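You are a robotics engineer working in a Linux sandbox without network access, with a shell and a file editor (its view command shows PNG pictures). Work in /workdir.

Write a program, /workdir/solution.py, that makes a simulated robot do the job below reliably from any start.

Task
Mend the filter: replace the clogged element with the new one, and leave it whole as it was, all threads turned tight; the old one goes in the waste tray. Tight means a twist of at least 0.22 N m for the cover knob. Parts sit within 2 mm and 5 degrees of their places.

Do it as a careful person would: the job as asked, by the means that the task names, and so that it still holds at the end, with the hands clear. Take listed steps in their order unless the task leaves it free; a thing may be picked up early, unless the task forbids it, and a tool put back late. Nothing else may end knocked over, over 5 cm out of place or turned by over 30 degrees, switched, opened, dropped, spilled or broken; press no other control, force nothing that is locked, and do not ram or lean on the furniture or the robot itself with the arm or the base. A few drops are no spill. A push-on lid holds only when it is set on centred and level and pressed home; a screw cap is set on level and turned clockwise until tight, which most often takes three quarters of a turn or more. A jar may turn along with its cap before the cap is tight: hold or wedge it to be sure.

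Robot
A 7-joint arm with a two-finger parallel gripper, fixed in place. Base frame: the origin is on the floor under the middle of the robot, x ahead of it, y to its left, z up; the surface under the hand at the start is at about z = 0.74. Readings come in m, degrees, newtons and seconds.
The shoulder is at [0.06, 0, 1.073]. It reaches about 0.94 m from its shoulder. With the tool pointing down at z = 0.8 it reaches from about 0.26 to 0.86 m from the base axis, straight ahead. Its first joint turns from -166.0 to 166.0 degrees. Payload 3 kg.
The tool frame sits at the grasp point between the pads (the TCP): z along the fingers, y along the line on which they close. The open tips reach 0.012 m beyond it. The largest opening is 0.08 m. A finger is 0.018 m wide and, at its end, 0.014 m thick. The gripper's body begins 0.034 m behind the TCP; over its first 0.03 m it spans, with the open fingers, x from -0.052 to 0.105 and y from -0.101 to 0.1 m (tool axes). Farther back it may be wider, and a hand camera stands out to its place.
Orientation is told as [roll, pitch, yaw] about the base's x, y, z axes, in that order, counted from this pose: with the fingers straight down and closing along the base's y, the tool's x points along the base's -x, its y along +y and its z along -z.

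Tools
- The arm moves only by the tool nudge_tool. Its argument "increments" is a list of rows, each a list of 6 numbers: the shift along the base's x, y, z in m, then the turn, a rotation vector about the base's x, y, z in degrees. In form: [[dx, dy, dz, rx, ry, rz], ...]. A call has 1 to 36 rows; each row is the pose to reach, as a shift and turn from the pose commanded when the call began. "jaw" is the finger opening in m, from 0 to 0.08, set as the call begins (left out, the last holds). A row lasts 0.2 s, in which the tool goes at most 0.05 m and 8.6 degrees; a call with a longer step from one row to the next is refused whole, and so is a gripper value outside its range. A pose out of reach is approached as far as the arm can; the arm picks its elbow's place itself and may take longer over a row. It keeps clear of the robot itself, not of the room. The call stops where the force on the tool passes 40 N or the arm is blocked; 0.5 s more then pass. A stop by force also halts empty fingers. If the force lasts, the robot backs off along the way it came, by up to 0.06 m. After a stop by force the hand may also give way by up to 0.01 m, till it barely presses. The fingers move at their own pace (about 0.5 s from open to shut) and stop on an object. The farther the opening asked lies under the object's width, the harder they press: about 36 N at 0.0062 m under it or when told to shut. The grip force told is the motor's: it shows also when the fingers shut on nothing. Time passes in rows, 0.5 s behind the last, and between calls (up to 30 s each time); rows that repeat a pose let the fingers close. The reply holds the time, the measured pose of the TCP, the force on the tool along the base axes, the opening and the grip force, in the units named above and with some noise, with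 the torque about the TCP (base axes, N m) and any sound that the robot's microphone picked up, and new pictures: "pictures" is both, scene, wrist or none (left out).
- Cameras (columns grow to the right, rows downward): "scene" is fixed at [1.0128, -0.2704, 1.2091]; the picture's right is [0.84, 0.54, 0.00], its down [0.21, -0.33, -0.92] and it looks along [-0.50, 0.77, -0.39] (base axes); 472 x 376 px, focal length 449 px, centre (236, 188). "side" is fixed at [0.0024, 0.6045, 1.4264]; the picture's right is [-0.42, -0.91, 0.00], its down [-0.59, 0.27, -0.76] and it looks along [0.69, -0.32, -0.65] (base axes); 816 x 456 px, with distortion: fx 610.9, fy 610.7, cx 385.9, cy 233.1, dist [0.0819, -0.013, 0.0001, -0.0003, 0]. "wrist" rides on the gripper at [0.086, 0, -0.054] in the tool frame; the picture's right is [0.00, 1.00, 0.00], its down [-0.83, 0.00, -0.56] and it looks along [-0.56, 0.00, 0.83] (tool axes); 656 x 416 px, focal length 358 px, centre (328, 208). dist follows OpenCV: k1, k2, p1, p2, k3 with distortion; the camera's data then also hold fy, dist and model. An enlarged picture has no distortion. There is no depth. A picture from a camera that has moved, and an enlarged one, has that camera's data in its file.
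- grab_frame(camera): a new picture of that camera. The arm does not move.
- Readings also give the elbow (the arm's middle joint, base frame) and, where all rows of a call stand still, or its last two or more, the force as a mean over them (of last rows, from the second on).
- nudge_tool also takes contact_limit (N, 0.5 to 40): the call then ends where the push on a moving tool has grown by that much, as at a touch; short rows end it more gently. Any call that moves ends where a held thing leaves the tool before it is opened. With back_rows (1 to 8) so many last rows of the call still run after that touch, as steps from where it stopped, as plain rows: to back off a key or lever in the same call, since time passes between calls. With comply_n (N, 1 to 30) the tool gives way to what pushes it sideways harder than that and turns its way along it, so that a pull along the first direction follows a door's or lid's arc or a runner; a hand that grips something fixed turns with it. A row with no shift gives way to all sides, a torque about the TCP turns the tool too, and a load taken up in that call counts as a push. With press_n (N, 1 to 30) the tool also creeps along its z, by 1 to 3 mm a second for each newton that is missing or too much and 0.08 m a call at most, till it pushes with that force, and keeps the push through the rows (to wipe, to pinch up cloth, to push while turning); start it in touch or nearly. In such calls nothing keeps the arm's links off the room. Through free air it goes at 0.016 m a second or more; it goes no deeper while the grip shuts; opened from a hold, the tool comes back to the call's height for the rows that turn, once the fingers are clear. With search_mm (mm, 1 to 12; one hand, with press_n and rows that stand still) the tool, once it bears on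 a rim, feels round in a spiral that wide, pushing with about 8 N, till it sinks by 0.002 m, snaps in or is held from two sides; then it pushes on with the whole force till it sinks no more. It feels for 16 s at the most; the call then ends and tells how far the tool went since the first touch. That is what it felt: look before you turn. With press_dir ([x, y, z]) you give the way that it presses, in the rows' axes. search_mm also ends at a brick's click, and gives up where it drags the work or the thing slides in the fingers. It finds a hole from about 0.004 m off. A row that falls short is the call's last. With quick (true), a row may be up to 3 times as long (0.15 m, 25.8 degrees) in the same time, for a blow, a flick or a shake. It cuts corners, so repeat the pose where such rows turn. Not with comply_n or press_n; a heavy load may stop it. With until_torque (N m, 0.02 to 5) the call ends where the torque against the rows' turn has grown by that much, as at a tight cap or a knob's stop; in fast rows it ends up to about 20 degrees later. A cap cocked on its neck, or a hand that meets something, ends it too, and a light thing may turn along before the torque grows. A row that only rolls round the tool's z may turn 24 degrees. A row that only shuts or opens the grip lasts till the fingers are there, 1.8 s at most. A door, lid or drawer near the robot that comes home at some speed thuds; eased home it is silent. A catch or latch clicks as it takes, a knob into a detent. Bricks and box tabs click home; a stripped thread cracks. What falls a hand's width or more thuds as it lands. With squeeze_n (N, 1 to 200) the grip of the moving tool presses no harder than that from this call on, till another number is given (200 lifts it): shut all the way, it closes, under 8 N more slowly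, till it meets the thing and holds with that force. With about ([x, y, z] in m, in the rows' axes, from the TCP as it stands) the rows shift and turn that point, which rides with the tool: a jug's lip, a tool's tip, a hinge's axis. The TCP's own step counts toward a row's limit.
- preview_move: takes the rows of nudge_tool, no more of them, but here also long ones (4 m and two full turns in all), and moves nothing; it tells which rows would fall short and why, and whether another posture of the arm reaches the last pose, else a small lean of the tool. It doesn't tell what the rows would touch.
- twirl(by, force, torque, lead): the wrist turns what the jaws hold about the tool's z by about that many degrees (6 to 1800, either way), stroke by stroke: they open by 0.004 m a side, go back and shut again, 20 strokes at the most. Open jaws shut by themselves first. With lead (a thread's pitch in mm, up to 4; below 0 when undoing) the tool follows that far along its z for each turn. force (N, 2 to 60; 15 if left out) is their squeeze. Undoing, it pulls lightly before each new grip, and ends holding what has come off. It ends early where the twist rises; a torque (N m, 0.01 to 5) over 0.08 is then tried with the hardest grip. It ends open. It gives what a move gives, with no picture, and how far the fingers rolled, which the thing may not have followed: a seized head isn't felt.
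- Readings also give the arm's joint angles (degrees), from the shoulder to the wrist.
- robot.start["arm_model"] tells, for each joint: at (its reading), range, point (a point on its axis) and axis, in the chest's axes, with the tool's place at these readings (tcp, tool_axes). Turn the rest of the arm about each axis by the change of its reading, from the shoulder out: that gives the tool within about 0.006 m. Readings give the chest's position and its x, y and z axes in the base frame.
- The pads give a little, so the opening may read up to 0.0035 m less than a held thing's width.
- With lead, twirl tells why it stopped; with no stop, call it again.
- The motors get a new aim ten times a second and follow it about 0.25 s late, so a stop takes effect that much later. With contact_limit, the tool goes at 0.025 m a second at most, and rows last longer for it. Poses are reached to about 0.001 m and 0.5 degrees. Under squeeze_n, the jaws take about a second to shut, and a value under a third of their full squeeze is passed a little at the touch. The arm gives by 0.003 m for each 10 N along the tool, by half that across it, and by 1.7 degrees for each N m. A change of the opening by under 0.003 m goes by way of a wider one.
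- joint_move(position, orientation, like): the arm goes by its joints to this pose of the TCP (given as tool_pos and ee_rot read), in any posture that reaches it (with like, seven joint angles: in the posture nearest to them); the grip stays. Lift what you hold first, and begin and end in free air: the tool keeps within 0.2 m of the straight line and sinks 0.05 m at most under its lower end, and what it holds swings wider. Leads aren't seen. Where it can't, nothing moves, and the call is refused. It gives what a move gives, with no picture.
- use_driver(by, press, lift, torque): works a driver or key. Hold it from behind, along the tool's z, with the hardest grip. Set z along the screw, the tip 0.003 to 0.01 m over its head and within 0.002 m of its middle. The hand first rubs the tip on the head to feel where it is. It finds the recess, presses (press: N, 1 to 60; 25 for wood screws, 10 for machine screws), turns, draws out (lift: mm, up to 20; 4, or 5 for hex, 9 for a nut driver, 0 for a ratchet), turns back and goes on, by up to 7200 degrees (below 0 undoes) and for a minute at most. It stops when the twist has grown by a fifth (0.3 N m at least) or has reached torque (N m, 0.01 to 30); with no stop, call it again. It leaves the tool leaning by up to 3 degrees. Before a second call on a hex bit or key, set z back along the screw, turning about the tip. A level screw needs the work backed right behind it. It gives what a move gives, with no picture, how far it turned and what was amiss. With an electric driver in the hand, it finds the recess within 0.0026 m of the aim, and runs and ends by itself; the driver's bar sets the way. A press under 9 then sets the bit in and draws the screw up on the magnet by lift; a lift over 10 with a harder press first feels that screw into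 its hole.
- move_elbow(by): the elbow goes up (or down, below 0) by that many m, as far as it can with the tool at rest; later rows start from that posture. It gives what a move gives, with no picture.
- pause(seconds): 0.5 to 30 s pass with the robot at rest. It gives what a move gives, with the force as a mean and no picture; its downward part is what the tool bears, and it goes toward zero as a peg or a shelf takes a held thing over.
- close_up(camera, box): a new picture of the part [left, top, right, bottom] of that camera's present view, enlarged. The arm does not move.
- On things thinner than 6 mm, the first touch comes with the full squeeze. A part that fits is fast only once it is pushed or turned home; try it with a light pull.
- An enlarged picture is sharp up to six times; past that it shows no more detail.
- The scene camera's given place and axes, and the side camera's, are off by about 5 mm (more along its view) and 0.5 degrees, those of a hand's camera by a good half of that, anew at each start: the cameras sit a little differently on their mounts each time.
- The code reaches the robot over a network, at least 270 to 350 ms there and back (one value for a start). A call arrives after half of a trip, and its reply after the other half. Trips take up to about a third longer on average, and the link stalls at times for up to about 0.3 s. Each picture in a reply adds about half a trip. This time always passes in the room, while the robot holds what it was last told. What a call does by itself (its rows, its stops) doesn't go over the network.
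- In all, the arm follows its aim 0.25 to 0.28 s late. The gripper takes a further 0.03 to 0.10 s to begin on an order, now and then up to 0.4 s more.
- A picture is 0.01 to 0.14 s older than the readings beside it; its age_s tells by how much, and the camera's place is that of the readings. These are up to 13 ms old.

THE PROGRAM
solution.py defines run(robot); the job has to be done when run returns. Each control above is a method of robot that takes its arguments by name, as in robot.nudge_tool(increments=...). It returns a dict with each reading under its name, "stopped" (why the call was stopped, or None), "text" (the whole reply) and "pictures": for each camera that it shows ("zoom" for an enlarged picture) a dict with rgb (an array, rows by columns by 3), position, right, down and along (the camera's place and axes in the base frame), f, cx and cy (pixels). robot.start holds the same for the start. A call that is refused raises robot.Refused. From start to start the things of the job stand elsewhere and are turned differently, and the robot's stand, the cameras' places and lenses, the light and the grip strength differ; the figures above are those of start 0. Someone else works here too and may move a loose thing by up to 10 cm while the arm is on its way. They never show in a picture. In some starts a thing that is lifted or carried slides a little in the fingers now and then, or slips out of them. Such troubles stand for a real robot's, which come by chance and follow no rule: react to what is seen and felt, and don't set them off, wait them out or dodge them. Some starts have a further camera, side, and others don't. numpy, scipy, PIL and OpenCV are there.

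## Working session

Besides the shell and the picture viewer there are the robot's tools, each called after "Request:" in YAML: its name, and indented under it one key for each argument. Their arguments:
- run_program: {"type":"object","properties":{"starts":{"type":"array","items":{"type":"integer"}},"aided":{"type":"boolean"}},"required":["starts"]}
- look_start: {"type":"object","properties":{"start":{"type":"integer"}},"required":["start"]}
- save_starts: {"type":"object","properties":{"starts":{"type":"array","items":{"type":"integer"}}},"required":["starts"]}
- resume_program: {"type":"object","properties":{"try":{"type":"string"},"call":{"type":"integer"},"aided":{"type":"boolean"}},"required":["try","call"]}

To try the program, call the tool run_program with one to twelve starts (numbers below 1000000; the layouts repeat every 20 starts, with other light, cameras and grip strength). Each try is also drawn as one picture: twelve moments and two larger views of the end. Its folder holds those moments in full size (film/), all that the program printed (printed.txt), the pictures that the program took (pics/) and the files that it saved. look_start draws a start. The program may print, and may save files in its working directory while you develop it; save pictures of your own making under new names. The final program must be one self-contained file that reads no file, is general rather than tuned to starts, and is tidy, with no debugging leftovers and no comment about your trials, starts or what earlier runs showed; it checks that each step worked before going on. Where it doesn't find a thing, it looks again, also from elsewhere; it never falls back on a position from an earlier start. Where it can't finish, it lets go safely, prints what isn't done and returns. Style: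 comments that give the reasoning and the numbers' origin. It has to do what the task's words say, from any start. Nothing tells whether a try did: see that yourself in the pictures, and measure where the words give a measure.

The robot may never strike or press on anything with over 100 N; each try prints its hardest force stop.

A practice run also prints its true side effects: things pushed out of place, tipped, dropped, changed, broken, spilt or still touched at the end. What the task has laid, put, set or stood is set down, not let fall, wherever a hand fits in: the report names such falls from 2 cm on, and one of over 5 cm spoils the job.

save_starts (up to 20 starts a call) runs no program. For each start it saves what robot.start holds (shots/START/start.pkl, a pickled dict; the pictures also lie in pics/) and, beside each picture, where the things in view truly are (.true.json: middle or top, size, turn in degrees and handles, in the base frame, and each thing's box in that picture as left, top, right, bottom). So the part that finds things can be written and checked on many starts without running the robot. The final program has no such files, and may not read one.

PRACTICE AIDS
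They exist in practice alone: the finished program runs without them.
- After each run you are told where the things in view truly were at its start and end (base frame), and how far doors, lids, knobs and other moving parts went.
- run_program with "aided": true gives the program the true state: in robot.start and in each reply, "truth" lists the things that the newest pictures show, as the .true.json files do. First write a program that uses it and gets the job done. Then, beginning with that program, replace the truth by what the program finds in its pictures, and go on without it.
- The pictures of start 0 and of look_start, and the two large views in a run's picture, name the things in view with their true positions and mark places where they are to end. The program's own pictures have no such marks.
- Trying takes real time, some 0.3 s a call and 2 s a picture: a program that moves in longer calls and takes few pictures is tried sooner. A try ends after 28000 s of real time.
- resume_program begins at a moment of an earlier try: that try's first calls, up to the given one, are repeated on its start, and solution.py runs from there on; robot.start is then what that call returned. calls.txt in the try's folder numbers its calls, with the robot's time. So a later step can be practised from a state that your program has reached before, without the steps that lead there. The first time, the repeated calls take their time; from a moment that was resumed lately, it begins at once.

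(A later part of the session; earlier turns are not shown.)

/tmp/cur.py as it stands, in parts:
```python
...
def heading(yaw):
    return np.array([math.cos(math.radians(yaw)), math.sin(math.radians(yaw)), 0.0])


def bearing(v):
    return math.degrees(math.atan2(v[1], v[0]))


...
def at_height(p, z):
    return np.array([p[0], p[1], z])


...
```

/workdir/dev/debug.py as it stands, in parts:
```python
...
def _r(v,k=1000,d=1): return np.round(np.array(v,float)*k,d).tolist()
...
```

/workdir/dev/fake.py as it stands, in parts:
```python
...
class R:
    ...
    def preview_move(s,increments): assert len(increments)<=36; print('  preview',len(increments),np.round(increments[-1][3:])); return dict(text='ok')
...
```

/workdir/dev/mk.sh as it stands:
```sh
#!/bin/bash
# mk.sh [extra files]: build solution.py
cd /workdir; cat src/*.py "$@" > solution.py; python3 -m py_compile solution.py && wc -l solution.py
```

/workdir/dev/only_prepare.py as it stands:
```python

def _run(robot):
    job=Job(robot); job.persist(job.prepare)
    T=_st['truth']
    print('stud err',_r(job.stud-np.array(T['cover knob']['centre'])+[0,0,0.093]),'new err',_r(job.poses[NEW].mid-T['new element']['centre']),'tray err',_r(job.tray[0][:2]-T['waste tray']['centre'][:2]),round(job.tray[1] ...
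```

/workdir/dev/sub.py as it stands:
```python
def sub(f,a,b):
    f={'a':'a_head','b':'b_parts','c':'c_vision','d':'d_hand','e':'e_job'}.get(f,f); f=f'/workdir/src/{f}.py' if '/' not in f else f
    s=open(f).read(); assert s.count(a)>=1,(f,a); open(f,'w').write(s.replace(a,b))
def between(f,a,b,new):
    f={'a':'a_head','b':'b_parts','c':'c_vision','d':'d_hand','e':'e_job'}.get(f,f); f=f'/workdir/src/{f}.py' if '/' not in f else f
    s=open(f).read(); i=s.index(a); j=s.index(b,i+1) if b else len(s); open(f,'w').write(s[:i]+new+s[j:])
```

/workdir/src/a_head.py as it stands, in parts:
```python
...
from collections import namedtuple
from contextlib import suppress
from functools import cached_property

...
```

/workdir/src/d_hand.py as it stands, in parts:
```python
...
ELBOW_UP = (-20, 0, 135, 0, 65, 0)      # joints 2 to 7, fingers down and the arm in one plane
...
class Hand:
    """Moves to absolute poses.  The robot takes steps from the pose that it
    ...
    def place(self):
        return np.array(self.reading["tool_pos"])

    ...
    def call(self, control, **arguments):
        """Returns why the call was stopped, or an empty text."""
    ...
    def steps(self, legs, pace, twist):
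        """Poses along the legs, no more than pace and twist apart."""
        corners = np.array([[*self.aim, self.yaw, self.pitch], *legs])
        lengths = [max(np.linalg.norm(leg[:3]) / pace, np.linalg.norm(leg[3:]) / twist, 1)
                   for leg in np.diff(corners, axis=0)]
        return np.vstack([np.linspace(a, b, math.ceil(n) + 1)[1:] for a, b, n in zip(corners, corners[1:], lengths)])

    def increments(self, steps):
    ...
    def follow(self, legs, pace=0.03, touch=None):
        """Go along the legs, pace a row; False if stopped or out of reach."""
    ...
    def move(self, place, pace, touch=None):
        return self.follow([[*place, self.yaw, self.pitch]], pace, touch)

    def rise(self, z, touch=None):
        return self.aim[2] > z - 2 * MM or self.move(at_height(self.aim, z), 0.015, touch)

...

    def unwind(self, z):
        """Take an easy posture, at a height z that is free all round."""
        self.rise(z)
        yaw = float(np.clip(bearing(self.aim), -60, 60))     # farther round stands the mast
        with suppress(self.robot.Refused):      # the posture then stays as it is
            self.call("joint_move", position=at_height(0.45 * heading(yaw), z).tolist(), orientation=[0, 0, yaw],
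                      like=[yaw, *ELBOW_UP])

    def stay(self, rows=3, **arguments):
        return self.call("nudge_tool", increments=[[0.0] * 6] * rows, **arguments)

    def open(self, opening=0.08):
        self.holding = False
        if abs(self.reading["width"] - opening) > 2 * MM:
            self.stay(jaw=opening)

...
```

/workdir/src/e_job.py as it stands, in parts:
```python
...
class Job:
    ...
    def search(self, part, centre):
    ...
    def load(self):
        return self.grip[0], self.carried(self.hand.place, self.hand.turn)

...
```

View /tmp/m.png

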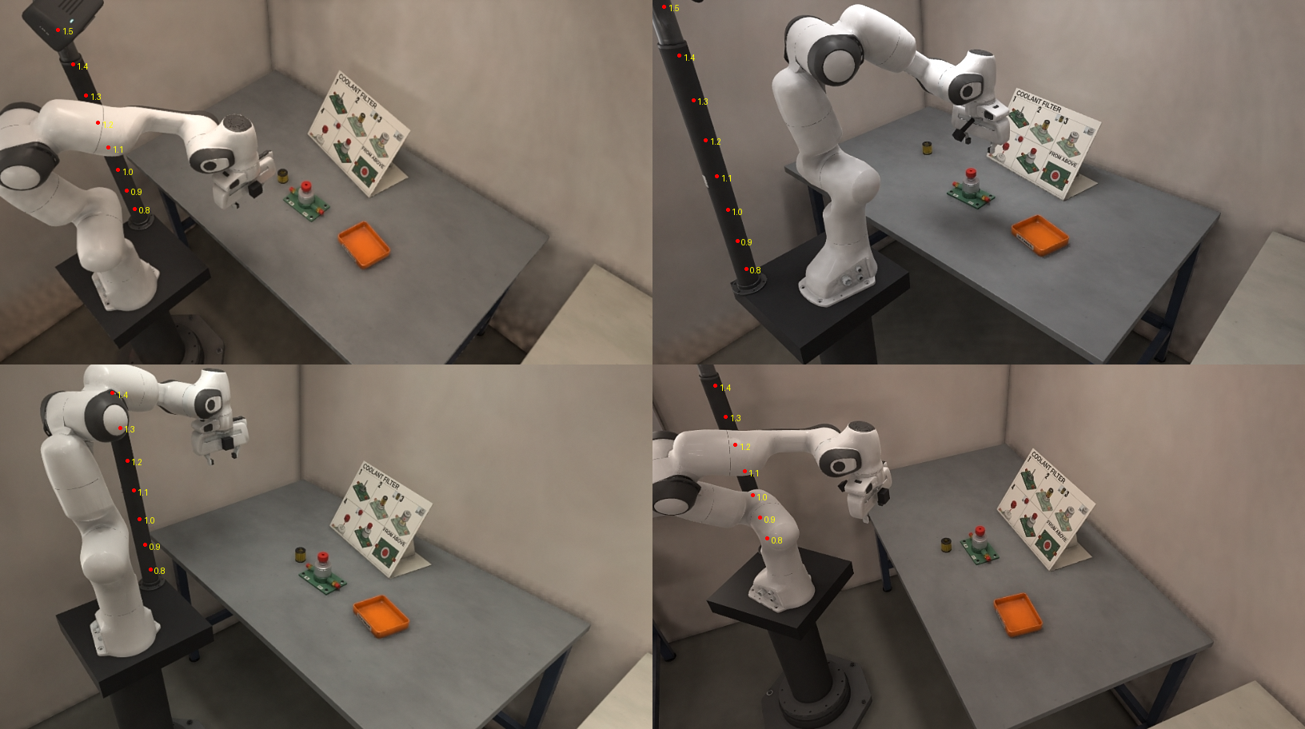

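```bash
cd /workdir; python3 - <<'EOF'
import pickle,numpy as np
for s in (333,433,453,436,413,393):
    d=pickle.load(open(f'shots/{s}/start.pkl','rb')); m=d['arm_model']; P=np.array(m['point'])+d['chest position']
    e,w=P[3],P[4]; M=np.array([-0.168,0.163])
    u=(w-e)[:2]/np.linalg.norm((w-e)[:2]); t=(M-e[:2])@u; side=u[0]*(M-e[:2])[1]-u[1]*(M-e[:2])[0]
    print(s,np.round(P[2:],3).tolist(),'mast left of forearm by %.3f at %.3f'%(side,t))
EOF
python3 - <<'EOF'
from PIL import Image
import glob
fs=['/workdir/runs/037_start333/film/00_0s.png','/workdir/runs/037_start333/film/11_13s.png','/workdir/runs/037_start433/film/00_0s.png',sorted(glob.glob('/workdir/runs/037_start433/film/*'))[-1],sorted(glob.glob('/workdir/runs/036_start433/film/*'))[3],sorted(glob.glob('/workdir/runs/036_start333/film/*'))[3]]
ims=[Image.open(f).convert('RGB') for f in fs]
W=max(i.width for i in ims);H=max(i.height for i in ims)
o=Image.new('RGB',(3*W,2*H))
for k,i in enumerate(ims): o.paste(i,(k//2*W,k%2*H))
o.save('/tmp/m.png')
EOF
```

```text
333 [[-0.031, -0.192, 1.307], [-0.069, -0.129, 1.344], [-0.148, 0.255, 1.315], [-0.148, 0.255, 1.315], [-0.156, 0.343, 1.208]] mast left of forearm by 0.038 at 0.306
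433 [[-0.058, -0.16, 1.319], [-0.097, -0.092, 1.344], [-0.163, 0.287, 1.263], [-0.163, 0.287, 1.263], [-0.167, 0.375, 1.156]] mast left of forearm by 0.026 at 0.263
453 [[0.012, -0.062, 1.379], [-0.005, 0.017, 1.393], [-0.052, 0.394, 1.292], [-0.052, 0.394, 1.292], [-0.059, 0.482, 1.185]] mast left of forearm by 0.144 at 0.165
436 [[0.045, -0.034, 1.387], [0.015, 0.042, 1.394], [-0.122, 0.406, 1.333], [-0.122, 0.406, 1.333], [-0.151, 0.489, 1.226]] mast left of forearm by 0.129 at 0.177
413 [[0.024, -0.096, 1.372], [0.002, -0.019, 1.394], [-0.064, 0.352, 1.283], [-0.064, 0.352, 1.283], [-0.076, 0.439, 1.176]] mast left of forearm by 0.135 at 0.210
393 [[0.058, -0.13, 1.361], [0.033, -0.058, 1.393], [-0.055, 0.307, 1.28], [-0.055, 0.307, 1.28], [-0.073, 0.394, 1.173]] mast left of forearm by 0.144 at 0.262
```

View /tmp/m.png

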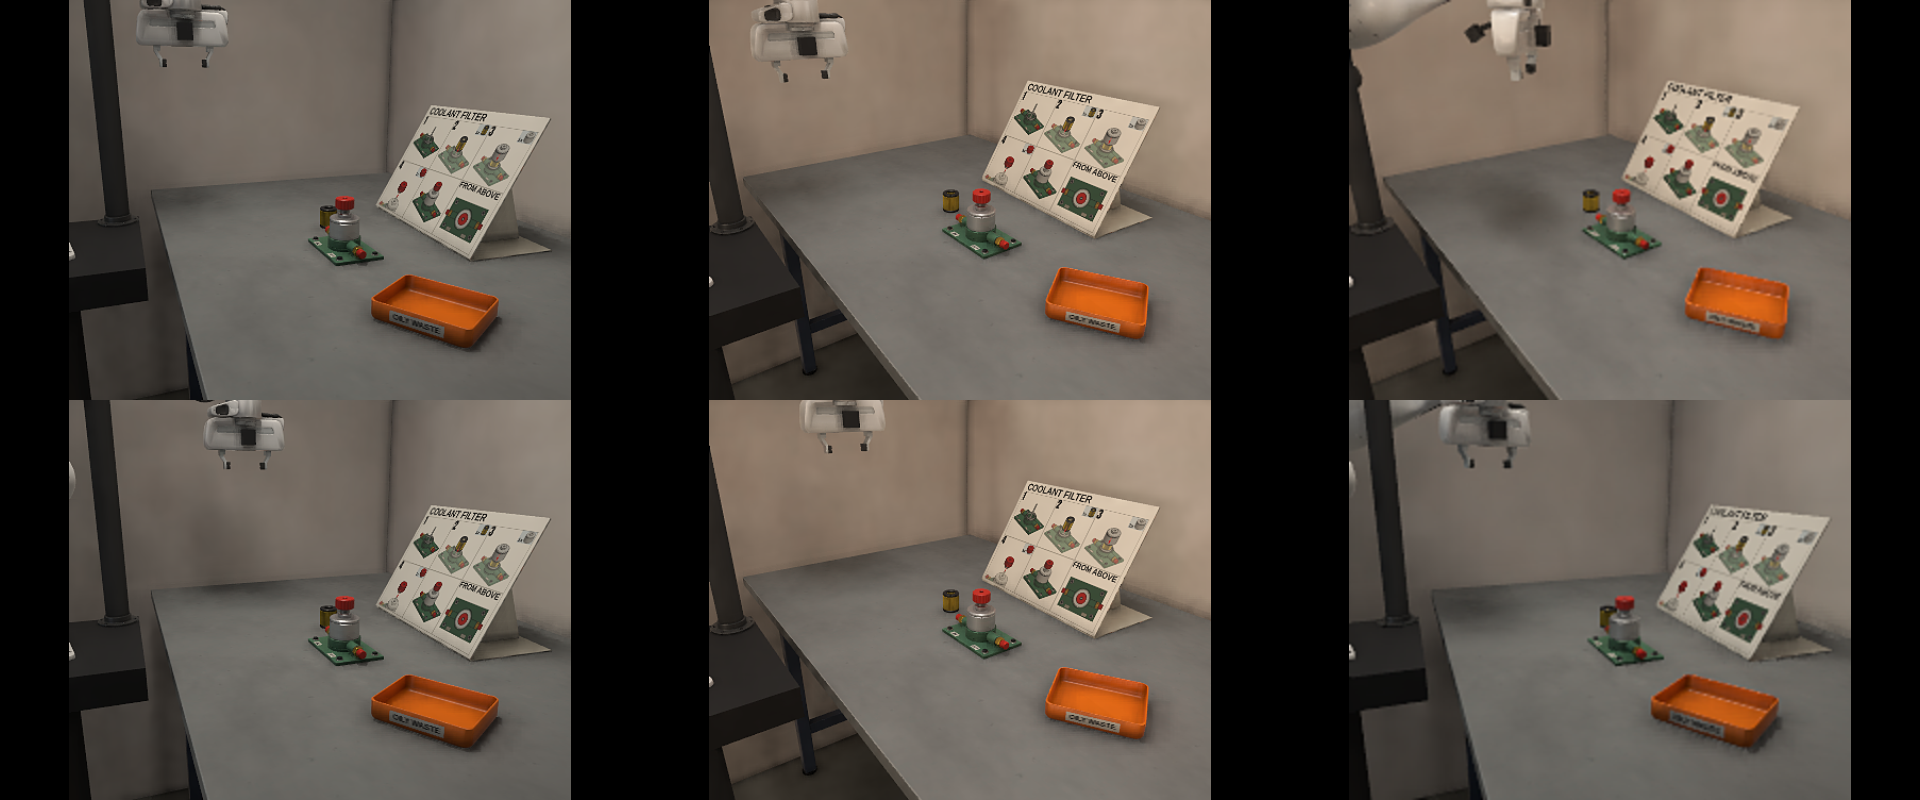

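```bash
cd /workdir; python3 - <<'EOF'
import pickle,glob,numpy as np
def ray(p,u,v): return np.array(p['right'])*(u-p['cx'])/p['f']+np.array(p['down'])*(v-p['cy'])/p['f']+np.array(p['along'])
p=pickle.load(open(f'shots/333/start.pkl','rb'))['pictures']['side']
for u,v in ((196,118),(440,40),(373,455),(815,395)):
    r=ray(p,u,v); print(u,v,p['position']+r*(0.74-p['position'][2])/r[2])
p=pickle.load(open(f'shots/453/start.pkl','rb'))['pictures']['side']
for u,v in ((391,552-456),(714,790-456),(205,622-456)):
    r=ray(p,u,v); print(u,v,p['position']+r*(0.74-p['position'][2])/r[2])
EOF
cat > dev/exp_unwind.py <<'EOF'

def run(robot):
    h=Hand(robot)
    def J(): return _r(h.place,d=0),h.reading['ee_rot'],[round(a) for a in h.reading['joint angles']],h.reading['elbow'],h.reading['clock']
    def jm(pos,rot,like=None):
        try:
            h.call('joint_move',position=list(map(float,pos)),orientation=rot,**({'like':like} if like else {})); print('  ok',J(),h.reading['stopped']); return True
        except robot.Refused as e: print('  refused',_r(pos,d=0),rot,like,str(e)[:60]); return False
    print('start',J())
    b=bearing(h.aim)
    for pos,rot in (([*h.aim[:2],1.7],[0,-90,b]),([*h.aim[:2],1.6],[0,-90,b]),([*h.aim[:2],1.45],[0,0,0]),([*h.aim[:2],1.3],[0,0,0])):
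        if jm(pos,rot,h.reading['joint angles']): break
    for pos,rot in (([0.06,0,1.95],[0,180,0]),([0.06,0.2,1.85],[0,-130,90]),([0.2,0.3,1.7],[0,-90,60])):
        if jm(pos,rot): break
    jm(at_height(0.45*heading(60),1.105),[0,0,60],[60,*ELBOW_UP])
EOF
dev/mk.sh dev/debug.py dev/exp_unwind.py
```

```text
196 118 [-0.5155192   0.26513783  0.74      ]
440 40 [-0.51888817  1.08395142  0.74      ]
373 455 [0.57466543 0.25756741 0.74      ]
815 395 [0.88557643 1.07074967 0.74      ]
391 96 [-0.49143419  1.05999598  0.74      ]
714 334 [0.92083537 1.0642912  0.74      ]
205 166 [-0.48266174  0.28435743  0.74      ]
1433 solution.py
```

Request:
run_program:
  starts: [333,433]
  aided: true

```text
start 333: the program ran to its end; ended at 3 s after 8 calls; force stops 0; side effects: none; picture: runs/038_start333/film.png
truly, at the start (base frame, m): new element middle [0.041, 0.622, 0.763], turned -176.0 degrees; filter cover middle [0.2, 0.59, 0.794], turned 0.0 degrees; cover knob middle [0.2, 0.59, 0.833], turned 0.0 degrees; waste tray inside top [0.505, 0.595, 0.744], turned 32.0 degrees
truly, at the end (base frame, m): new element middle [0.041, 0.622, 0.763], turned -176.0 degrees; filter cover middle [0.2, 0.59, 0.794], turned 0.0 degrees; cover knob middle [0.2, 0.59, 0.833], turned 0.0 degrees; waste tray inside top [0.505, 0.595, 0.744], turned 32.0 degrees
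start ([-156.0, 342.0, 1108.0], [0.0, 0.0, 0.0], [65, -42, 48, 138, 31, 75, 96], [-0.0724, -0.1274, 1.3457], 0.0)
  refused [-156.0, 342.0, 1700.0] [0, -90, 114.47419666694866] [64.7, -42.2, 48.0, 138.3, 31.1, 75.2, 95.5] it found no way there; nothing moved
  refused [-156.0, 342.0, 1600.0] [0, -90, 114.47419666694866] [64.7, -42.2, 48.0, 138.3, 31.1, 75.2, 95.5] it found no way there; nothing moved
  refused [-156.0, 342.0, 1450.0] [0, 0, 0] [64.7, -42.2, 48.0, 138.3, 31.1, 75.2, 95.5] it found no way there; nothing moved
  refused [-156.0, 342.0, 1300.0] [0, 0, 0] [64.7, -42.2, 48.0, 138.3, 31.1, 75.2, 95.5] it found no way there; nothing moved
  refused [60.0, 0.0, 1950.0] [0, 180, 0] None it found no way there; nothing moved
  refused [60.0, 200.0, 1850.0] [0, -130, 90] None it found no way there; nothing moved
  refused [200.0, 300.0, 1700.0] [0, -90, 60] None it found no way there; nothing moved
  refused [225.0, 390.0, 1105.0] [0, 0, 60] [60, -20, 0, 135, 0, 65, 0] it found no way there; nothing moved

start 433: the program ran to its end; ended at 2 s after 8 calls; force stops 0; side effects: none; picture: runs/038_start433/film.png
truly, at the start (base frame, m): new element middle [0.041, 0.622, 0.763], turned -176.0 degrees; filter cover middle [0.2, 0.59, 0.794], turned 0.0 degrees; cover knob middle [0.2, 0.59, 0.833], turned 0.0 degrees; waste tray inside top [0.504, 0.595, 0.744], turned 32.0 degrees
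truly, at the end (base frame, m): new element middle [0.041, 0.622, 0.763], turned -176.0 degrees; filter cover middle [0.2, 0.59, 0.794], turned 0.0 degrees; cover knob middle [0.2, 0.59, 0.833], turned 0.0 degrees; waste tray inside top [0.504, 0.595, 0.744], turned 32.0 degrees
start ([-168.0, 375.0, 1056.0], [0.0, 0.0, 0.0], [54, -39, 61, 138, 36, 68, 93], [-0.0915, -0.0926, 1.3453], 0.0)
  refused [-168.0, 375.0, 1700.0] [0, -90, 114.0801072724479] [53.6, -38.9, 60.7, 137.9, 36.1, 68.2, 92.7] it found no way there; nothing moved
  refused [-168.0, 375.0, 1600.0] [0, -90, 114.0801072724479] [53.6, -38.9, 60.7, 137.9, 36.1, 68.2, 92.7] it found no way there; nothing moved
  refused [-168.0, 375.0, 1450.0] [0, 0, 0] [53.6, -38.9, 60.7, 137.9, 36.1, 68.2, 92.7] it found no way there; nothing moved
  refused [-168.0, 375.0, 1300.0] [0, 0, 0] [53.6, -38.9, 60.7, 137.9, 36.1, 68.2, 92.7] it found no way there; nothing moved
  refused [60.0, 0.0, 1950.0] [0, 180, 0] None it found no way there; nothing moved
  refused [60.0, 200.0, 1850.0] [0, -130, 90] None it found no way there; nothing moved
  refused [200.0, 300.0, 1700.0] [0, -90, 60] None it found no way there; nothing moved
  refused [225.0, 390.0, 1105.0] [0, 0, 60] [60, -20, 0, 135, 0, 65, 0] it found no way there; nothing moved
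```

```bash
cd /workdir; cat > dev/exp_unwind.py <<'EOF'

def run(robot):
    import re
    h=Hand(robot)
    def J(): return _r(h.place,d=0),h.reading['ee_rot'],[round(a) for a in h.reading['joint angles']],h.reading['elbow'],h.reading['clock']
    def jm(pos,rot,like=None):
        try:
            h.call('joint_move',position=list(map(float,pos)),orientation=rot,**({'like':like} if like else {})); print('  ok',J(),h.reading['stopped']); return True
        except robot.Refused as e: print('  refused',_r(pos,d=0),rot,str(e)[:20]); return False
    def pv(legs):
        st=h.steps(legs,0.15,25)
        t=robot.preview_move(increments=h.increments(st))['text']
        m=re.search(r'row (\d+): ([^;]*); short by ([\d.]+) m and ([\d.]+)',t)
        return len(st),(m.groups() if m else 'OK')
    b=bearing(h.aim); r=math.hypot(*h.aim[:2])
    for db in (0,12):
      for r1,z1,p1 in ((0.4,1.5,0),(0.45,1.6,-45),(0.45,1.75,-90),(0.35,1.8,-90),(0.3,1.9,-135)):
        legs=[[*at_height(r*heading(b+db),h.aim[2]),0,0],[*at_height(r*heading(b+db),1.25),b+db,0],[*at_height(r1*heading(b+db),z1),b+db,p1],[*at_height(r1*heading(b-20),z1),b-20,p1],[*at_height(r1*heading(60),z1),60,p1],[*at_height(0.45*heading(60),1.105),60,0]]
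        print(db,r1,z1,p1,[pv(legs[:k])[1] if k in(2,3,5,6) else '' for k in range(1,7)])
    print(h.follow([[*at_height(r*heading(b+12),h.aim[2]),0,0]]),J())
    for pos,rot in (([*h.aim[:2],1.7],[0,-90,b]),([*h.aim[:2],1.6],[0,-90,b]),([*h.aim[:2],1.45],[0,0,0]),([*h.aim[:2],1.3],[0,0,0])):
        if jm(pos,rot,h.reading['joint angles']): break
    for pos,rot in (([0.06,0,1.95],[0,180,0]),([0.06,0.2,1.85],[0,-130,90]),([0.2,0.3,1.7],[0,-90,60])):
        if jm(pos,rot): break
    jm(at_height(0.45*heading(60),1.105),[0,0,60],[60,*ELBOW_UP])
EOF
dev/mk.sh dev/debug.py dev/exp_unwind.py
```

```text
1443 solution.py
```

Request:
run_program:
  starts: [333,433]
  aided: true

```text
start 333: the program ran to its end; ended at 28 s after 48 calls; force stops 0; side effects: none; picture: runs/039_start333/film.png
truly, at the start (base frame, m): new element middle [0.041, 0.622, 0.763], turned -176.0 degrees; filter cover middle [0.2, 0.59, 0.794], turned 0.0 degrees; cover knob middle [0.2, 0.59, 0.833], turned 0.0 degrees; waste tray inside top [0.505, 0.595, 0.744], turned 32.0 degrees
truly, at the end (base frame, m): new element middle [0.041, 0.622, 0.763], turned -176.0 degrees; filter cover middle [0.2, 0.59, 0.794], turned 0.0 degrees; cover knob middle [0.2, 0.59, 0.833], turned 0.0 degrees; waste tray inside top [0.505, 0.595, 0.744], turned 32.0 degrees
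.024', '19.0'), '', ('6', "the arm would meet the robot's body", '0.024', '19.0'), ('6', "the arm would meet the robot's body", '0.024', '19.0')]
0 0.3 1.9 -135 ['', ('6', "the arm would meet the robot's body", '0.024', '19.0'), ('6', "the arm would meet the robot's body", '0.024', '19.0'), '', ('6', "the arm would meet the robot's body", '0.024', '19.0'), ('6', "the arm would meet the robot's body", '0.024', '19.0')]
12 0.4 1.5 0 ['', ('6', "the arm would meet the robot's body", '0.02', '18.0'), ('6', "the arm would meet the robot's body", '0.02', '18.0'), '', ('6', "the arm would meet the robot's body", '0.02', '18.0'), ('6', "the arm would meet the robot's body", '0.02', '18.0')]
12 0.45 1.6 -45 ['', ('6', "the arm would meet the robot's body", '0.02', '18.0'), ('6', "the arm would meet the robot's body", '0.02', '18.0'), '', ('6', "the arm would meet the robot's body", '0.02', '18.0'), ('6', "the arm would meet the robot's body", '0.02', '18.0')]
12 0.45 1.75 -90 ['', ('6', "the arm would meet the robot's body", '0.02', '18.0'), ('6', "the arm would meet the robot's body", '0.02', '18.0'), '', ('6', "the arm would meet the robot's body", '0.02', '18.0'), ('6', "the arm would meet the robot's body", '0.02', '18.0')]
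12 0.35 1.8 -90 ['', ('6', "the arm would meet the robot's body", '0.02', '18.0'), ('6', "the arm would meet the robot's body", '0.02', '18.0'), '', ('6', "the arm would meet the robot's body", '0.02', '18.0'), ('6', "the arm would meet the robot's body", '0.02', '18.0')]
12 0.3 1.9 -135 ['', ('6', "the arm would meet the robot's body", '0.02', '18.0'), ('6', "the arm would meet the robot's body", '0.02', '18.0'), '', ('6', "the arm would meet the robot's body", '0.02', '18.0'), ('6', "the arm would meet the robot's body", '0.02', '18.0')]
True ([-224.0, 303.0, 1108.0], [0.0, -0.1, -0.1], [37, -86, 56, 132, 63, 112, 80], [-0.2304, -0.1362, 1.1387], 16.6)
  refused [-224.0, 303.0, 1700.0] [0, -90, 114.47419666694866] it found no way ther
  refused [-224.0, 303.0, 1600.0] [0, -90, 114.47419666694866] it found no way ther
  refused [-224.0, 303.0, 1450.0] [0, 0, 0] it found no way ther
  refused [-224.0, 303.0, 1300.0] [0, 0, 0] it found no way ther
  refused [60.0, 0.0, 1950.0] [0, 180, 0] it found no way ther
  ok ([60.0, 200.0, 1850.0], [-179.9, -50.0, -90.0], [88, -44, 3, 98, 15, -4, -13], [0.0515, -0.161, 1.3548], 25.1) None
  ok ([225.0, 390.0, 1104.0], [-0.1, -0.1, 59.7], [60, -23, 6, 138, 2, 65, 5], [0.026, -0.0383, 1.3945], 27.9) None

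start 433: the program ran to its end; ended at 27 s after 48 calls; force stops 0; side effects: none; picture: runs/039_start433/film.png
truly, at the start (base frame, m): new element middle [0.041, 0.622, 0.763], turned -176.0 degrees; filter cover middle [0.2, 0.59, 0.794], turned 0.0 degrees; cover knob middle [0.2, 0.59, 0.833], turned 0.0 degrees; waste tray inside top [0.504, 0.595, 0.744], turned 32.0 degrees
truly, at the end (base frame, m): new element middle [0.041, 0.622, 0.763], turned -176.0 degrees; filter cover middle [0.2, 0.59, 0.794], turned 0.0 degrees; cover knob middle [0.2, 0.59, 0.833], turned 0.0 degrees; waste tray inside top [0.504, 0.595, 0.744], turned 32.0 degrees
t the robot's body", '0.025', '15.0'), '', ('6', "the arm would meet the robot's body", '0.025', '15.0'), ('6', "the arm would meet the robot's body", '0.025', '15.0')]
0 0.3 1.9 -135 ['', ('6', "the arm would meet the robot's body", '0.025', '15.0'), ('6', "the arm would meet the robot's body", '0.025', '15.0'), '', ('6', "the arm would meet the robot's body", '0.025', '15.0'), ('6', "the arm would meet the robot's body", '0.025', '15.0')]
12 0.4 1.5 0 ['', ('7', "the arm would meet the robot's body", '0.01', '7.0'), ('7', "the arm would meet the robot's body", '0.01', '7.0'), '', ('7', "the arm would meet the robot's body", '0.01', '7.0'), ('7', "the arm would meet the robot's body", '0.01', '7.0')]
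12 0.45 1.6 -45 ['', ('7', "the arm would meet the robot's body", '0.01', '7.0'), ('7', "the arm would meet the robot's body", '0.01', '7.0'), '', ('7', "the arm would meet the robot's body", '0.01', '7.0'), ('7', "the arm would meet the robot's body", '0.01', '7.0')]
12 0.45 1.75 -90 ['', ('7', "the arm would meet the robot's body", '0.01', '7.0'), ('7', "the arm would meet the robot's body", '0.01', '7.0'), '', ('7', "the arm would meet the robot's body", '0.01', '7.0'), ('7', "the arm would meet the robot's body", '0.01', '7.0')]
12 0.35 1.8 -90 ['', ('7', "the arm would meet the robot's body", '0.01', '7.0'), ('7', "the arm would meet the robot's body", '0.01', '7.0'), '', ('7', "the arm would meet the robot's body", '0.01', '7.0'), ('7', "the arm would meet the robot's body", '0.01', '7.0')]
12 0.3 1.9 -135 ['', ('7', "the arm would meet the robot's body", '0.01', '7.0'), ('7', "the arm would meet the robot's body", '0.01', '7.0'), '', ('7', "the arm would meet the robot's body", '0.01', '7.0'), ('7', "the arm would meet the robot's body", '0.01', '7.0')]
True ([-242.0, 330.0, 1056.0], [0.0, -0.1, 0.0], [59, -42, 65, 136, 40, 71, 101], [-0.0992, -0.121, 1.3328], 12.7)
  refused [-242.0, 331.0, 1700.0] [0, -90, 114.0801072724479] it found no way ther
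  refused [-242.0, 331.0, 1600.0] [0, -90, 114.0801072724479] it found no way ther
  refused [-242.0, 331.0, 1450.0] [0, 0, 0] it found no way ther
  refused [-242.0, 331.0, 1300.0] [0, 0, 0] it found no way ther
  refused [60.0, 0.0, 1950.0] [0, 180, 0] it found no way ther
  ok ([60.0, 200.0, 1850.0], [-179.8, -50.0, -90.2], [55, -47, 13, 89, 83, 14, -58], [-0.0574, -0.1311, 1.3456], 23.9) None
  ok ([225.0, 389.0, 1104.0], [0.0, 0.1, 60.2], [61, -23, 5, 138, 2, 66, 5], [0.0293, -0.0398, 1.395], 26.8) None
```

```bash
cd /workdir; cat runs/039_start333/printed.txt runs/039_start433/printed.txt | sed "s/the arm would meet the robot's body/BODY/g; s/'//g"
```

```text
0 0.4 1.5 0 [, (6, "BODY", 0.024, 19.0), (6, "BODY", 0.024, 19.0), , (6, "BODY", 0.024, 19.0), (6, "BODY", 0.024, 19.0)]
0 0.45 1.6 -45 [, (6, "BODY", 0.024, 19.0), (6, "BODY", 0.024, 19.0), , (6, "BODY", 0.024, 19.0), (6, "BODY", 0.024, 19.0)]
0 0.45 1.75 -90 [, (6, "BODY", 0.024, 19.0), (6, "BODY", 0.024, 19.0), , (6, "BODY", 0.024, 19.0), (6, "BODY", 0.024, 19.0)]
0 0.35 1.8 -90 [, (6, "BODY", 0.024, 19.0), (6, "BODY", 0.024, 19.0), , (6, "BODY", 0.024, 19.0), (6, "BODY", 0.024, 19.0)]
0 0.3 1.9 -135 [, (6, "BODY", 0.024, 19.0), (6, "BODY", 0.024, 19.0), , (6, "BODY", 0.024, 19.0), (6, "BODY", 0.024, 19.0)]
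12 0.4 1.5 0 [, (6, "BODY", 0.02, 18.0), (6, "BODY", 0.02, 18.0), , (6, "BODY", 0.02, 18.0), (6, "BODY", 0.02, 18.0)]
12 0.45 1.6 -45 [, (6, "BODY", 0.02, 18.0), (6, "BODY", 0.02, 18.0), , (6, "BODY", 0.02, 18.0), (6, "BODY", 0.02, 18.0)]
12 0.45 1.75 -90 [, (6, "BODY", 0.02, 18.0), (6, "BODY", 0.02, 18.0), , (6, "BODY", 0.02, 18.0), (6, "BODY", 0.02, 18.0)]
12 0.35 1.8 -90 [, (6, "BODY", 0.02, 18.0), (6, "BODY", 0.02, 18.0), , (6, "BODY", 0.02, 18.0), (6, "BODY", 0.02, 18.0)]
12 0.3 1.9 -135 [, (6, "BODY", 0.02, 18.0), (6, "BODY", 0.02, 18.0), , (6, "BODY", 0.02, 18.0), (6, "BODY", 0.02, 18.0)]
True ([-224.0, 303.0, 1108.0], [0.0, -0.1, -0.1], [37, -86, 56, 132, 63, 112, 80], [-0.2304, -0.1362, 1.1387], 16.6)
  refused [-224.0, 303.0, 1700.0] [0, -90, 114.47419666694866] it found no way ther
  refused [-224.0, 303.0, 1600.0] [0, -90, 114.47419666694866] it found no way ther
  refused [-224.0, 303.0, 1450.0] [0, 0, 0] it found no way ther
  refused [-224.0, 303.0, 1300.0] [0, 0, 0] it found no way ther
  refused [60.0, 0.0, 1950.0] [0, 180, 0] it found no way ther
  ok ([60.0, 200.0, 1850.0], [-179.9, -50.0, -90.0], [88, -44, 3, 98, 15, -4, -13], [0.0515, -0.161, 1.3548], 25.1) None
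  ok ([225.0, 390.0, 1104.0], [-0.1, -0.1, 59.7], [60, -23, 6, 138, 2, 65, 5], [0.026, -0.0383, 1.3945], 27.9) None
0 0.4 1.5 0 [, (6, "BODY", 0.025, 15.0), (6, "BODY", 0.025, 15.0), , (6, "BODY", 0.025, 15.0), (6, "BODY", 0.025, 15.0)]
0 0.45 1.6 -45 [, (6, "BODY", 0.025, 15.0), (6, "BODY", 0.025, 15.0), , (6, "BODY", 0.025, 15.0), (6, "BODY", 0.025, 15.0)]
0 0.45 1.75 -90 [, (6, "BODY", 0.025, 15.0), (6, "BODY", 0.025, 15.0), , (6, "BODY", 0.025, 15.0), (6, "BODY", 0.025, 15.0)]
0 0.35 1.8 -90 [, (6, "BODY", 0.025, 15.0), (6, "BODY", 0.025, 15.0), , (6, "BODY", 0.025, 15.0), (6, "BODY", 0.025, 15.0)]
0 0.3 1.9 -135 [, (6, "BODY", 0.025, 15.0), (6, "BODY", 0.025, 15.0), , (6, "BODY", 0.025, 15.0), (6, "BODY", 0.025, 15.0)]
12 0.4 1.5 0 [, (7, "BODY", 0.01, 7.0), (7, "BODY", 0.01, 7.0), , (7, "BODY", 0.01, 7.0), (7, "BODY", 0.01, 7.0)]
12 0.45 1.6 -45 [, (7, "BODY", 0.01, 7.0), (7, "BODY", 0.01, 7.0), , (7, "BODY", 0.01, 7.0), (7, "BODY", 0.01, 7.0)]
12 0.45 1.75 -90 [, (7, "BODY", 0.01, 7.0), (7, "BODY", 0.01, 7.0), , (7, "BODY", 0.01, 7.0), (7, "BODY", 0.01, 7.0)]
12 0.35 1.8 -90 [, (7, "BODY", 0.01, 7.0), (7, "BODY", 0.01, 7.0), , (7, "BODY", 0.01, 7.0), (7, "BODY", 0.01, 7.0)]
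12 0.3 1.9 -135 [, (7, "BODY", 0.01, 7.0), (7, "BODY", 0.01, 7.0), , (7, "BODY", 0.01, 7.0), (7, "BODY", 0.01, 7.0)]
True ([-242.0, 330.0, 1056.0], [0.0, -0.1, 0.0], [59, -42, 65, 136, 40, 71, 101], [-0.0992, -0.121, 1.3328], 12.7)
  refused [-242.0, 331.0, 1700.0] [0, -90, 114.0801072724479] it found no way ther
  refused [-242.0, 331.0, 1600.0] [0, -90, 114.0801072724479] it found no way ther
  refused [-242.0, 331.0, 1450.0] [0, 0, 0] it found no way ther
  refused [-242.0, 331.0, 1300.0] [0, 0, 0] it found no way ther
  refused [60.0, 0.0, 1950.0] [0, 180, 0] it found no way ther
  ok ([60.0, 200.0, 1850.0], [-179.8, -50.0, -90.2], [55, -47, 13, 89, 83, 14, -58], [-0.0574, -0.1311, 1.3456], 23.9) None
  ok ([225.0, 389.0, 1104.0], [0.0, 0.1, 60.2], [61, -23, 5, 138, 2, 66, 5], [0.0293, -0.0398, 1.395], 26.8) None
```

Request:
save_starts:
  starts: [493,513,533,553,573,593,613,633,653,673,476,496,516,536,556,576,596,616,636,656]

```text
shots/493: start.pkl, pics/000_scene.true.json, pics/000_wrist.true.json, pics/000_side.true.json
shots/513: start.pkl, pics/000_scene.true.json, pics/000_wrist.true.json, pics/000_side.true.json
shots/533: start.pkl, pics/000_scene.true.json, pics/000_wrist.true.json, pics/000_side.true.json
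shots/553: start.pkl, pics/000_scene.true.json, pics/000_wrist.true.json, pics/000_side.true.json
shots/573: start.pkl, pics/000_scene.true.json, pics/000_wrist.true.json, pics/000_side.true.json
shots/593: start.pkl, pics/000_scene.true.json, pics/000_wrist.true.json, pics/000_side.true.json
shots/613: start.pkl, pics/000_scene.true.json, pics/000_wrist.true.json, pics/000_side.true.json
shots/633: start.pkl, pics/000_scene.true.json, pics/000_wrist.true.json, pics/000_side.true.json
shots/653: start.pkl, pics/000_scene.true.json, pics/000_wrist.true.json, pics/000_side.true.json
shots/673: start.pkl, pics/000_scene.true.json, pics/000_wrist.true.json, pics/000_side.true.json
shots/476: start.pkl, pics/000_scene.true.json, pics/000_wrist.true.json, pics/000_side.true.json
shots/496: start.pkl, pics/000_scene.true.json, pics/000_wrist.true.json, pics/000_side.true.json
shots/516: start.pkl, pics/000_scene.true.json, pics/000_wrist.true.json, pics/000_side.true.json
shots/536: start.pkl, pics/000_scene.true.json, pics/000_wrist.true.json, pics/000_side.true.json
shots/556: start.pkl, pics/000_scene.true.json, pics/000_wrist.true.json, pics/000_side.true.json
shots/576: start.pkl, pics/000_scene.true.json, pics/000_wrist.true.json, pics/000_side.true.json
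shots/596: start.pkl, pics/000_scene.true.json, pics/000_wrist.true.json, pics/000_side.true.json
shots/616: start.pkl, pics/000_scene.true.json, pics/000_wrist.true.json, pics/000_side.true.json
shots/636: start.pkl, pics/000_scene.true.json, pics/000_wrist.true.json, pics/000_side.true.json
shots/656: start.pkl, pics/000_scene.true.json, pics/000_wrist.true.json, pics/000_side.true.json
```

Request:
save_starts:
  starts: [693,713,733,753,773,793,813,833,853,873,893,913,933,953,973,993,676,696,716,736]

```text
shots/693: start.pkl, pics/000_scene.true.json, pics/000_wrist.true.json, pics/000_side.true.json
shots/713: start.pkl, pics/000_scene.true.json, pics/000_wrist.true.json, pics/000_side.true.json
shots/733: start.pkl, pics/000_scene.true.json, pics/000_wrist.true.json, pics/000_side.true.json
shots/753: start.pkl, pics/000_scene.true.json, pics/000_wrist.true.json, pics/000_side.true.json
shots/773: start.pkl, pics/000_scene.true.json, pics/000_wrist.true.json, pics/000_side.true.json
shots/793: start.pkl, pics/000_scene.true.json, pics/000_wrist.true.json, pics/000_side.true.json
shots/813: start.pkl, pics/000_scene.true.json, pics/000_wrist.true.json, pics/000_side.true.json
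shots/833: start.pkl, pics/000_scene.true.json, pics/000_wrist.true.json, pics/000_side.true.json
shots/853: start.pkl, pics/000_scene.true.json, pics/000_wrist.true.json, pics/000_side.true.json
shots/873: start.pkl, pics/000_scene.true.json, pics/000_wrist.true.json, pics/000_side.true.json
shots/893: start.pkl, pics/000_scene.true.json, pics/000_wrist.true.json, pics/000_side.true.json
shots/913: start.pkl, pics/000_scene.true.json, pics/000_wrist.true.json, pics/000_side.true.json
shots/933: start.pkl, pics/000_scene.true.json, pics/000_wrist.true.json, pics/000_side.true.json
shots/953: start.pkl, pics/000_scene.true.json, pics/000_wrist.true.json, pics/000_side.true.json
shots/973: start.pkl, pics/000_scene.true.json, pics/000_wrist.true.json, pics/000_side.true.json
shots/993: start.pkl, pics/000_scene.true.json, pics/000_wrist.true.json, pics/000_side.true.json
shots/676: start.pkl, pics/000_scene.true.json, pics/000_wrist.true.json, pics/000_side.true.json
shots/696: start.pkl, pics/000_scene.true.json, pics/000_wrist.true.json, pics/000_side.true.json
shots/716: start.pkl, pics/000_scene.true.json, pics/000_wrist.true.json, pics/000_side.true.json
shots/736: start.pkl, pics/000_scene.true.json, pics/000_wrist.true.json, pics/000_side.true.json
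```

```bash
cd /workdir; python3 - <<'EOF'
import pickle,glob,numpy as np
R=[]
for f in glob.glob('shots/*/start.pkl'):
    d=pickle.load(open(f,'rb')); m=d['arm_model']; P=np.array(m['point'])+d['chest position']
    e,w=P[3],P[4]; M=np.array([-0.168,0.163])
    u=(w-e)[:2]/np.linalg.norm((w-e)[:2]); t=(M-e[:2])@u; side=u[0]*(M-e[:2])[1]-u[1]*(M-e[:2])[0]
    if t>0: R.append((round(side,3),f.split('/')[1],d['tool_pos'],d['joint angles']))
for r in sorted(R)[:20]: print(r)
EOF
```

```text
(np.float64(0.026), '433', [-0.1675, 0.3748, 1.0563], [53.6, -38.9, 60.7, 137.9, 36.1, 68.2, 92.7])
(np.float64(0.03), '753', [-0.1552, 0.352, 1.0294], [57.6, -41.0, 59.6, 144.4, 38.6, 65.2, 91.2])
(np.float64(0.031), '813', [-0.1582, 0.3647, 1.1327], [56.2, -42.7, 51.7, 131.9, 32.7, 79.8, 92.6])
(np.float64(0.037), '656', [-0.1779, 0.3698, 1.1319], [62.9, -35.3, 49.8, 130.3, 27.1, 75.9, 99.8])
(np.float64(0.038), '333', [-0.1559, 0.3425, 1.1078], [64.7, -42.2, 48.0, 138.3, 31.1, 75.2, 95.5])
(np.float64(0.038), '696', [-0.154, 0.3477, 1.0943], [62.4, -42.2, 50.3, 139.2, 32.6, 73.7, 94.0])
(np.float64(0.046), '716', [-0.1223, 0.3553, 1.0587], [55.2, -45.6, 54.9, 143.8, 38.1, 71.2, 85.9])
(np.float64(0.127), '576', [-0.1475, 0.4621, 1.0838], [83.0, -8.7, 30.0, 125.3, 4.9, 62.3, 110.5])
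(np.float64(0.129), '436', [-0.1507, 0.4884, 1.126], [66.7, -6.8, 44.8, 115.8, 5.1, 69.1, 109.5])
(np.float64(0.133), '636', [-0.0343, 0.4546, 1.1153], [51.1, -23.7, 45.2, 129.0, 17.8, 69.1, 87.2])
(np.float64(0.135), '413', [-0.076, 0.4387, 1.0765], [69.7, -18.9, 35.2, 134.4, 12.2, 61.8, 97.5])
(np.float64(0.138), '833', [-0.0376, 0.4088, 1.0503], [64.6, -25.9, 36.8, 143.2, 17.7, 59.2, 89.3])
(np.float64(0.14), '553', [-0.0246, 0.3962, 1.1178], [64.9, -32.3, 32.0, 138.4, 17.5, 70.7, 86.8])
(np.float64(0.144), '393', [-0.0727, 0.3933, 1.0729], [89.0, -24.4, 18.3, 142.2, 8.5, 61.3, 101.7])
(np.float64(0.144), '453', [-0.0586, 0.4817, 1.0846], [52.5, -14.4, 48.5, 127.0, 12.1, 63.2, 94.5])
(np.float64(0.149), '873', [-0.1439, 0.5301, 1.0319], [125.3, 5.8, -14.6, 117.4, 1.7, 57.0, 109.8])
(np.float64(0.201), '713', [0.0602, 0.3818, 1.0616], [72.1, -30.2, 16.8, 148.8, 9.7, 60.5, 81.9])
(np.float64(0.214), '653', [0.0336, 0.5282, 1.096], [74.8, -4.5, 17.7, 119.9, 1.5, 64.4, 91.7])
(np.float64(0.221), '573', [0.0842, 0.4956, 1.0846], [65.7, -10.0, 20.5, 127.2, 3.9, 62.2, 84.2])
(np.float64(0.225), '616', [0.0926, 0.4413, 1.0365], [72.4, -16.1, 13.0, 141.2, 4.4, 54.6, 82.4])
```

```bash
cd /workdir; cat > dev/exp_unwind.py <<'EOF'

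def run(robot):
    import re
    h=Hand(robot)
    def J(): return _r(h.place,d=0),[round(a) for a in h.reading['joint angles']],h.reading['clock']
    def jm(pos,rot,like=None):
        try:
            h.call('joint_move',position=list(map(float,pos)),orientation=list(map(float,rot)),**({'like':like} if like else {})); print('  ok',rot,J(),h.reading['stopped']); return True
        except robot.Refused as e: print('x',end=''); return False
    for k in range(5):
        if jm(at_height(0.45*heading(60),1.105),[0,0,60],[60,*ELBOW_UP]): return
        if not any(jm(at_height(r*heading(y),z),[0,p,y]) for r,z,p in ((0.2,1.85,-130),(0.3,1.75,-90)) for y in (90,60,120,30,0)):
            print(h.move(h.aim+0.04*heading(bearing(h.aim)+45),0.02),J())
    print('FAILED')
EOF
dev/mk.sh dev/debug.py dev/exp_unwind.py
```

```text
1432 solution.py
```

Request:
run_program:
  starts: [333,433,753,813,656,696,716]
  aided: true

```text
start 333: the program ran to its end; ended at 9 s after 3 calls; force stops 0; side effects: none; picture: runs/042_start333/film.png
truly, at the start (base frame, m): new element middle [0.041, 0.622, 0.763], turned -176.0 degrees; filter cover middle [0.2, 0.59, 0.794], turned 0.0 degrees; cover knob middle [0.2, 0.59, 0.833], turned 0.0 degrees; waste tray inside top [0.505, 0.595, 0.744], turned 32.0 degrees
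truly, at the end (base frame, m): new element middle [0.041, 0.622, 0.763], turned -176.0 degrees; filter cover middle [0.2, 0.59, 0.794], turned 0.0 degrees; cover knob middle [0.2, 0.59, 0.833], turned 0.0 degrees; waste tray inside top [0.505, 0.595, 0.744], turned 32.0 degrees
x  ok [0, -130, 90] ([-0.0, 200.0, 1850.0], [89, -44, 0, 94, -41, -1, 41], 6.1) None
  ok [0, 0, 60] ([225.0, 389.0, 1104.0], [61, -23, 6, 138, 2, 66, 5], 8.9) None

start 433: the program ran to its end; ended at 10 s after 3 calls; force stops 0; side effects: none; picture: runs/042_start433/film.png
truly, at the start (base frame, m): new element middle [0.041, 0.622, 0.763], turned -176.0 degrees; filter cover middle [0.2, 0.59, 0.794], turned 0.0 degrees; cover knob middle [0.2, 0.59, 0.833], turned 0.0 degrees; waste tray inside top [0.504, 0.595, 0.744], turned 32.0 degrees
truly, at the end (base frame, m): new element middle [0.041, 0.622, 0.763], turned -176.0 degrees; filter cover middle [0.2, 0.59, 0.794], turned 0.0 degrees; cover knob middle [0.2, 0.59, 0.833], turned 0.0 degrees; waste tray inside top [0.504, 0.595, 0.744], turned 32.0 degrees
x  ok [0, -130, 90] ([0.0, 200.0, 1850.0], [86, -44, 2, 96, -32, -2, 34], 6.9) None
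  ok [0, 0, 60] ([225.0, 389.0, 1105.0], [61, -23, 5, 138, 2, 66, 5], 9.6) None

start 753: the program ran to its end; ended at 11 s after 5 calls; force stops 0; side effects: none; picture: runs/042_start753/film.png
truly, at the start (base frame, m): new element middle [0.041, 0.622, 0.763], turned -176.0 degrees; filter cover middle [0.2, 0.59, 0.794], turned 0.0 degrees; cover knob middle [0.2, 0.59, 0.833], turned 0.0 degrees; waste tray inside top [0.505, 0.595, 0.744], turned 32.0 degrees
truly, at the end (base frame, m): new element middle [0.041, 0.622, 0.763], turned -176.0 degrees; filter cover middle [0.2, 0.59, 0.794], turned 0.0 degrees; cover knob middle [0.2, 0.59, 0.833], turned 0.0 degrees; waste tray inside top [0.505, 0.595, 0.744], turned 32.0 degrees
xxx  ok [0, -130, 120] ([-100.0, 173.0, 1850.0], [112, -41, 5, 96, -12, -5, 17], 7.8) None
  ok [0, 0, 60] ([225.0, 389.0, 1104.0], [60, -23, 6, 138, 3, 66, 5], 10.7) None

start 813: the program ran to its end; ended at 10 s after 3 calls; force stops 0; side effects: none; picture: runs/042_start813/film.png
truly, at the start (base frame, m): new element middle [0.041, 0.622, 0.763], turned -176.0 degrees; filter cover middle [0.2, 0.59, 0.794], turned 0.0 degrees; cover knob middle [0.2, 0.59, 0.833], turned 0.0 degrees; waste tray inside top [0.505, 0.595, 0.744], turned 32.0 degrees
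truly, at the end (base frame, m): new element middle [0.041, 0.622, 0.763], turned -176.0 degrees; filter cover middle [0.2, 0.59, 0.794], turned 0.0 degrees; cover knob middle [0.2, 0.59, 0.833], turned 0.0 degrees; waste tray inside top [0.505, 0.595, 0.744], turned 32.0 degrees
x  ok [0, -130, 90] ([0.0, 200.0, 1850.0], [92, -44, -1, 93, -48, 1, 46], 6.8) None
  ok [0, 0, 60] ([225.0, 389.0, 1105.0], [61, -23, 5, 138, 2, 66, 5], 9.7) None

start 656: the program ran to its end; ended at 10 s after 3 calls; force stops 0; side effects: none; picture: runs/042_start656/film.png
truly, at the start (base frame, m): new element middle [0.053, 0.659, 0.763], turned 175.0 degrees; filter cover middle [0.2, 0.64, 0.794], turned 0.0 degrees; cover knob middle [0.2, 0.64, 0.833], turned 0.0 degrees; waste tray inside top [0.476, 0.64, 0.744], turned -13.0 degrees
truly, at the end (base frame, m): new element middle [0.053, 0.659, 0.763], turned 175.0 degrees; filter cover middle [0.2, 0.64, 0.794], turned 0.0 degrees; cover knob middle [0.2, 0.64, 0.833], turned 0.0 degrees; waste tray inside top [0.476, 0.64, 0.744], turned -13.0 degrees
x  ok [0, -130, 90] ([0.0, 200.0, 1850.0], [116, -44, -6, 89, -81, 14, 64], 6.9) None
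  ok [0, 0, 60] ([225.0, 390.0, 1104.0], [61, -23, 6, 138, 2, 65, 5], 9.9) None

start 696: the program ran to its end; ended at 10 s after 5 calls; force stops 0; side effects: none; picture: runs/042_start696/film.png
truly, at the start (base frame, m): new element middle [0.053, 0.659, 0.763], turned 175.0 degrees; filter cover middle [0.2, 0.64, 0.794], turned 0.0 degrees; cover knob middle [0.2, 0.64, 0.833], turned 0.0 degrees; waste tray inside top [0.476, 0.64, 0.744], turned -13.0 degrees
truly, at the end (base frame, m): new element middle [0.053, 0.659, 0.763], turned 175.0 degrees; filter cover middle [0.2, 0.64, 0.794], turned 0.0 degrees; cover knob middle [0.2, 0.64, 0.833], turned 0.0 degrees; waste tray inside top [0.476, 0.64, 0.744], turned -13.0 degrees
xxx  ok [0, -130, 120] ([-100.0, 173.0, 1850.0], [111, -41, 5, 96, -14, -5, 20], 7.2) None
  ok [0, 0, 60] ([226.0, 389.0, 1105.0], [61, -23, 5, 138, 3, 65, 5], 10.1) None

start 716: the program ran to its end; ended at 8 s after 5 calls; force stops 0; side effects: none; picture: runs/042_start716/film.png
truly, at the start (base frame, m): new element middle [0.053, 0.659, 0.763], turned 175.0 degrees; filter cover middle [0.2, 0.64, 0.794], turned 0.0 degrees; cover knob middle [0.2, 0.64, 0.833], turned 0.0 degrees; waste tray inside top [0.476, 0.64, 0.744], turned -13.0 degrees
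truly, at the end (base frame, m): new element middle [0.053, 0.659, 0.763], turned 175.0 degrees; filter cover middle [0.2, 0.64, 0.794], turned 0.0 degrees; cover knob middle [0.2, 0.64, 0.833], turned 0.0 degrees; waste tray inside top [0.476, 0.64, 0.744], turned -13.0 degrees
xxx  ok [0, -130, 120] ([-100.0, 173.0, 1850.0], [110, -41, 7, 96, -5, -5, 11], 5.2) None
  ok [0, 0, 60] ([226.0, 389.0, 1105.0], [61, -23, 6, 138, 3, 66, 5], 8.2) None
```

```bash
cd /workdir; cat > /tmp/ed.py <<'EOF'
import sys; sys.path.insert(0,'dev')
from sub import *
between('d','    def unwind(self, z):','    def stay(','''    def jump(self, place, yaw, pitch, **posture):
        """Go by the joints; False if the arm finds no way there."""
        try:
            self.call("joint_move", position=place.tolist(), orientation=[0, pitch, yaw], **posture)
        except self.robot.Refused:
            return False
        return True

    def unwind(self, z):
        """Take an easy posture, at a height z that is free all round."""
        self.rise(z)
        yaw = float(np.clip(bearing(self.aim), -60, 60))     # farther round stands the robot's mast
        easy = dict(place=at_height(0.45 * heading(yaw), z), yaw=yaw, pitch=0, like=[yaw, *ELBOW_UP])
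        if self.jump(**easy):
            return
        # An arm hooked round the mast has to go over its top, 1.6 m up, with the fingers raised.
        for over in [bearing(self.aim) + turn for turn in (0, -25, 25, -50, 50)]:
            if self.jump(at_height(0.2 * heading(over), 1.85), over, -130) and self.jump(**easy):
                return

''')
sub('a','from contextlib import suppress\n','')
EOF
python3 /tmp/ed.py; dev/mk.sh dev/debug.py dev/only_prepare.py
```

```text
1434 solution.py
```

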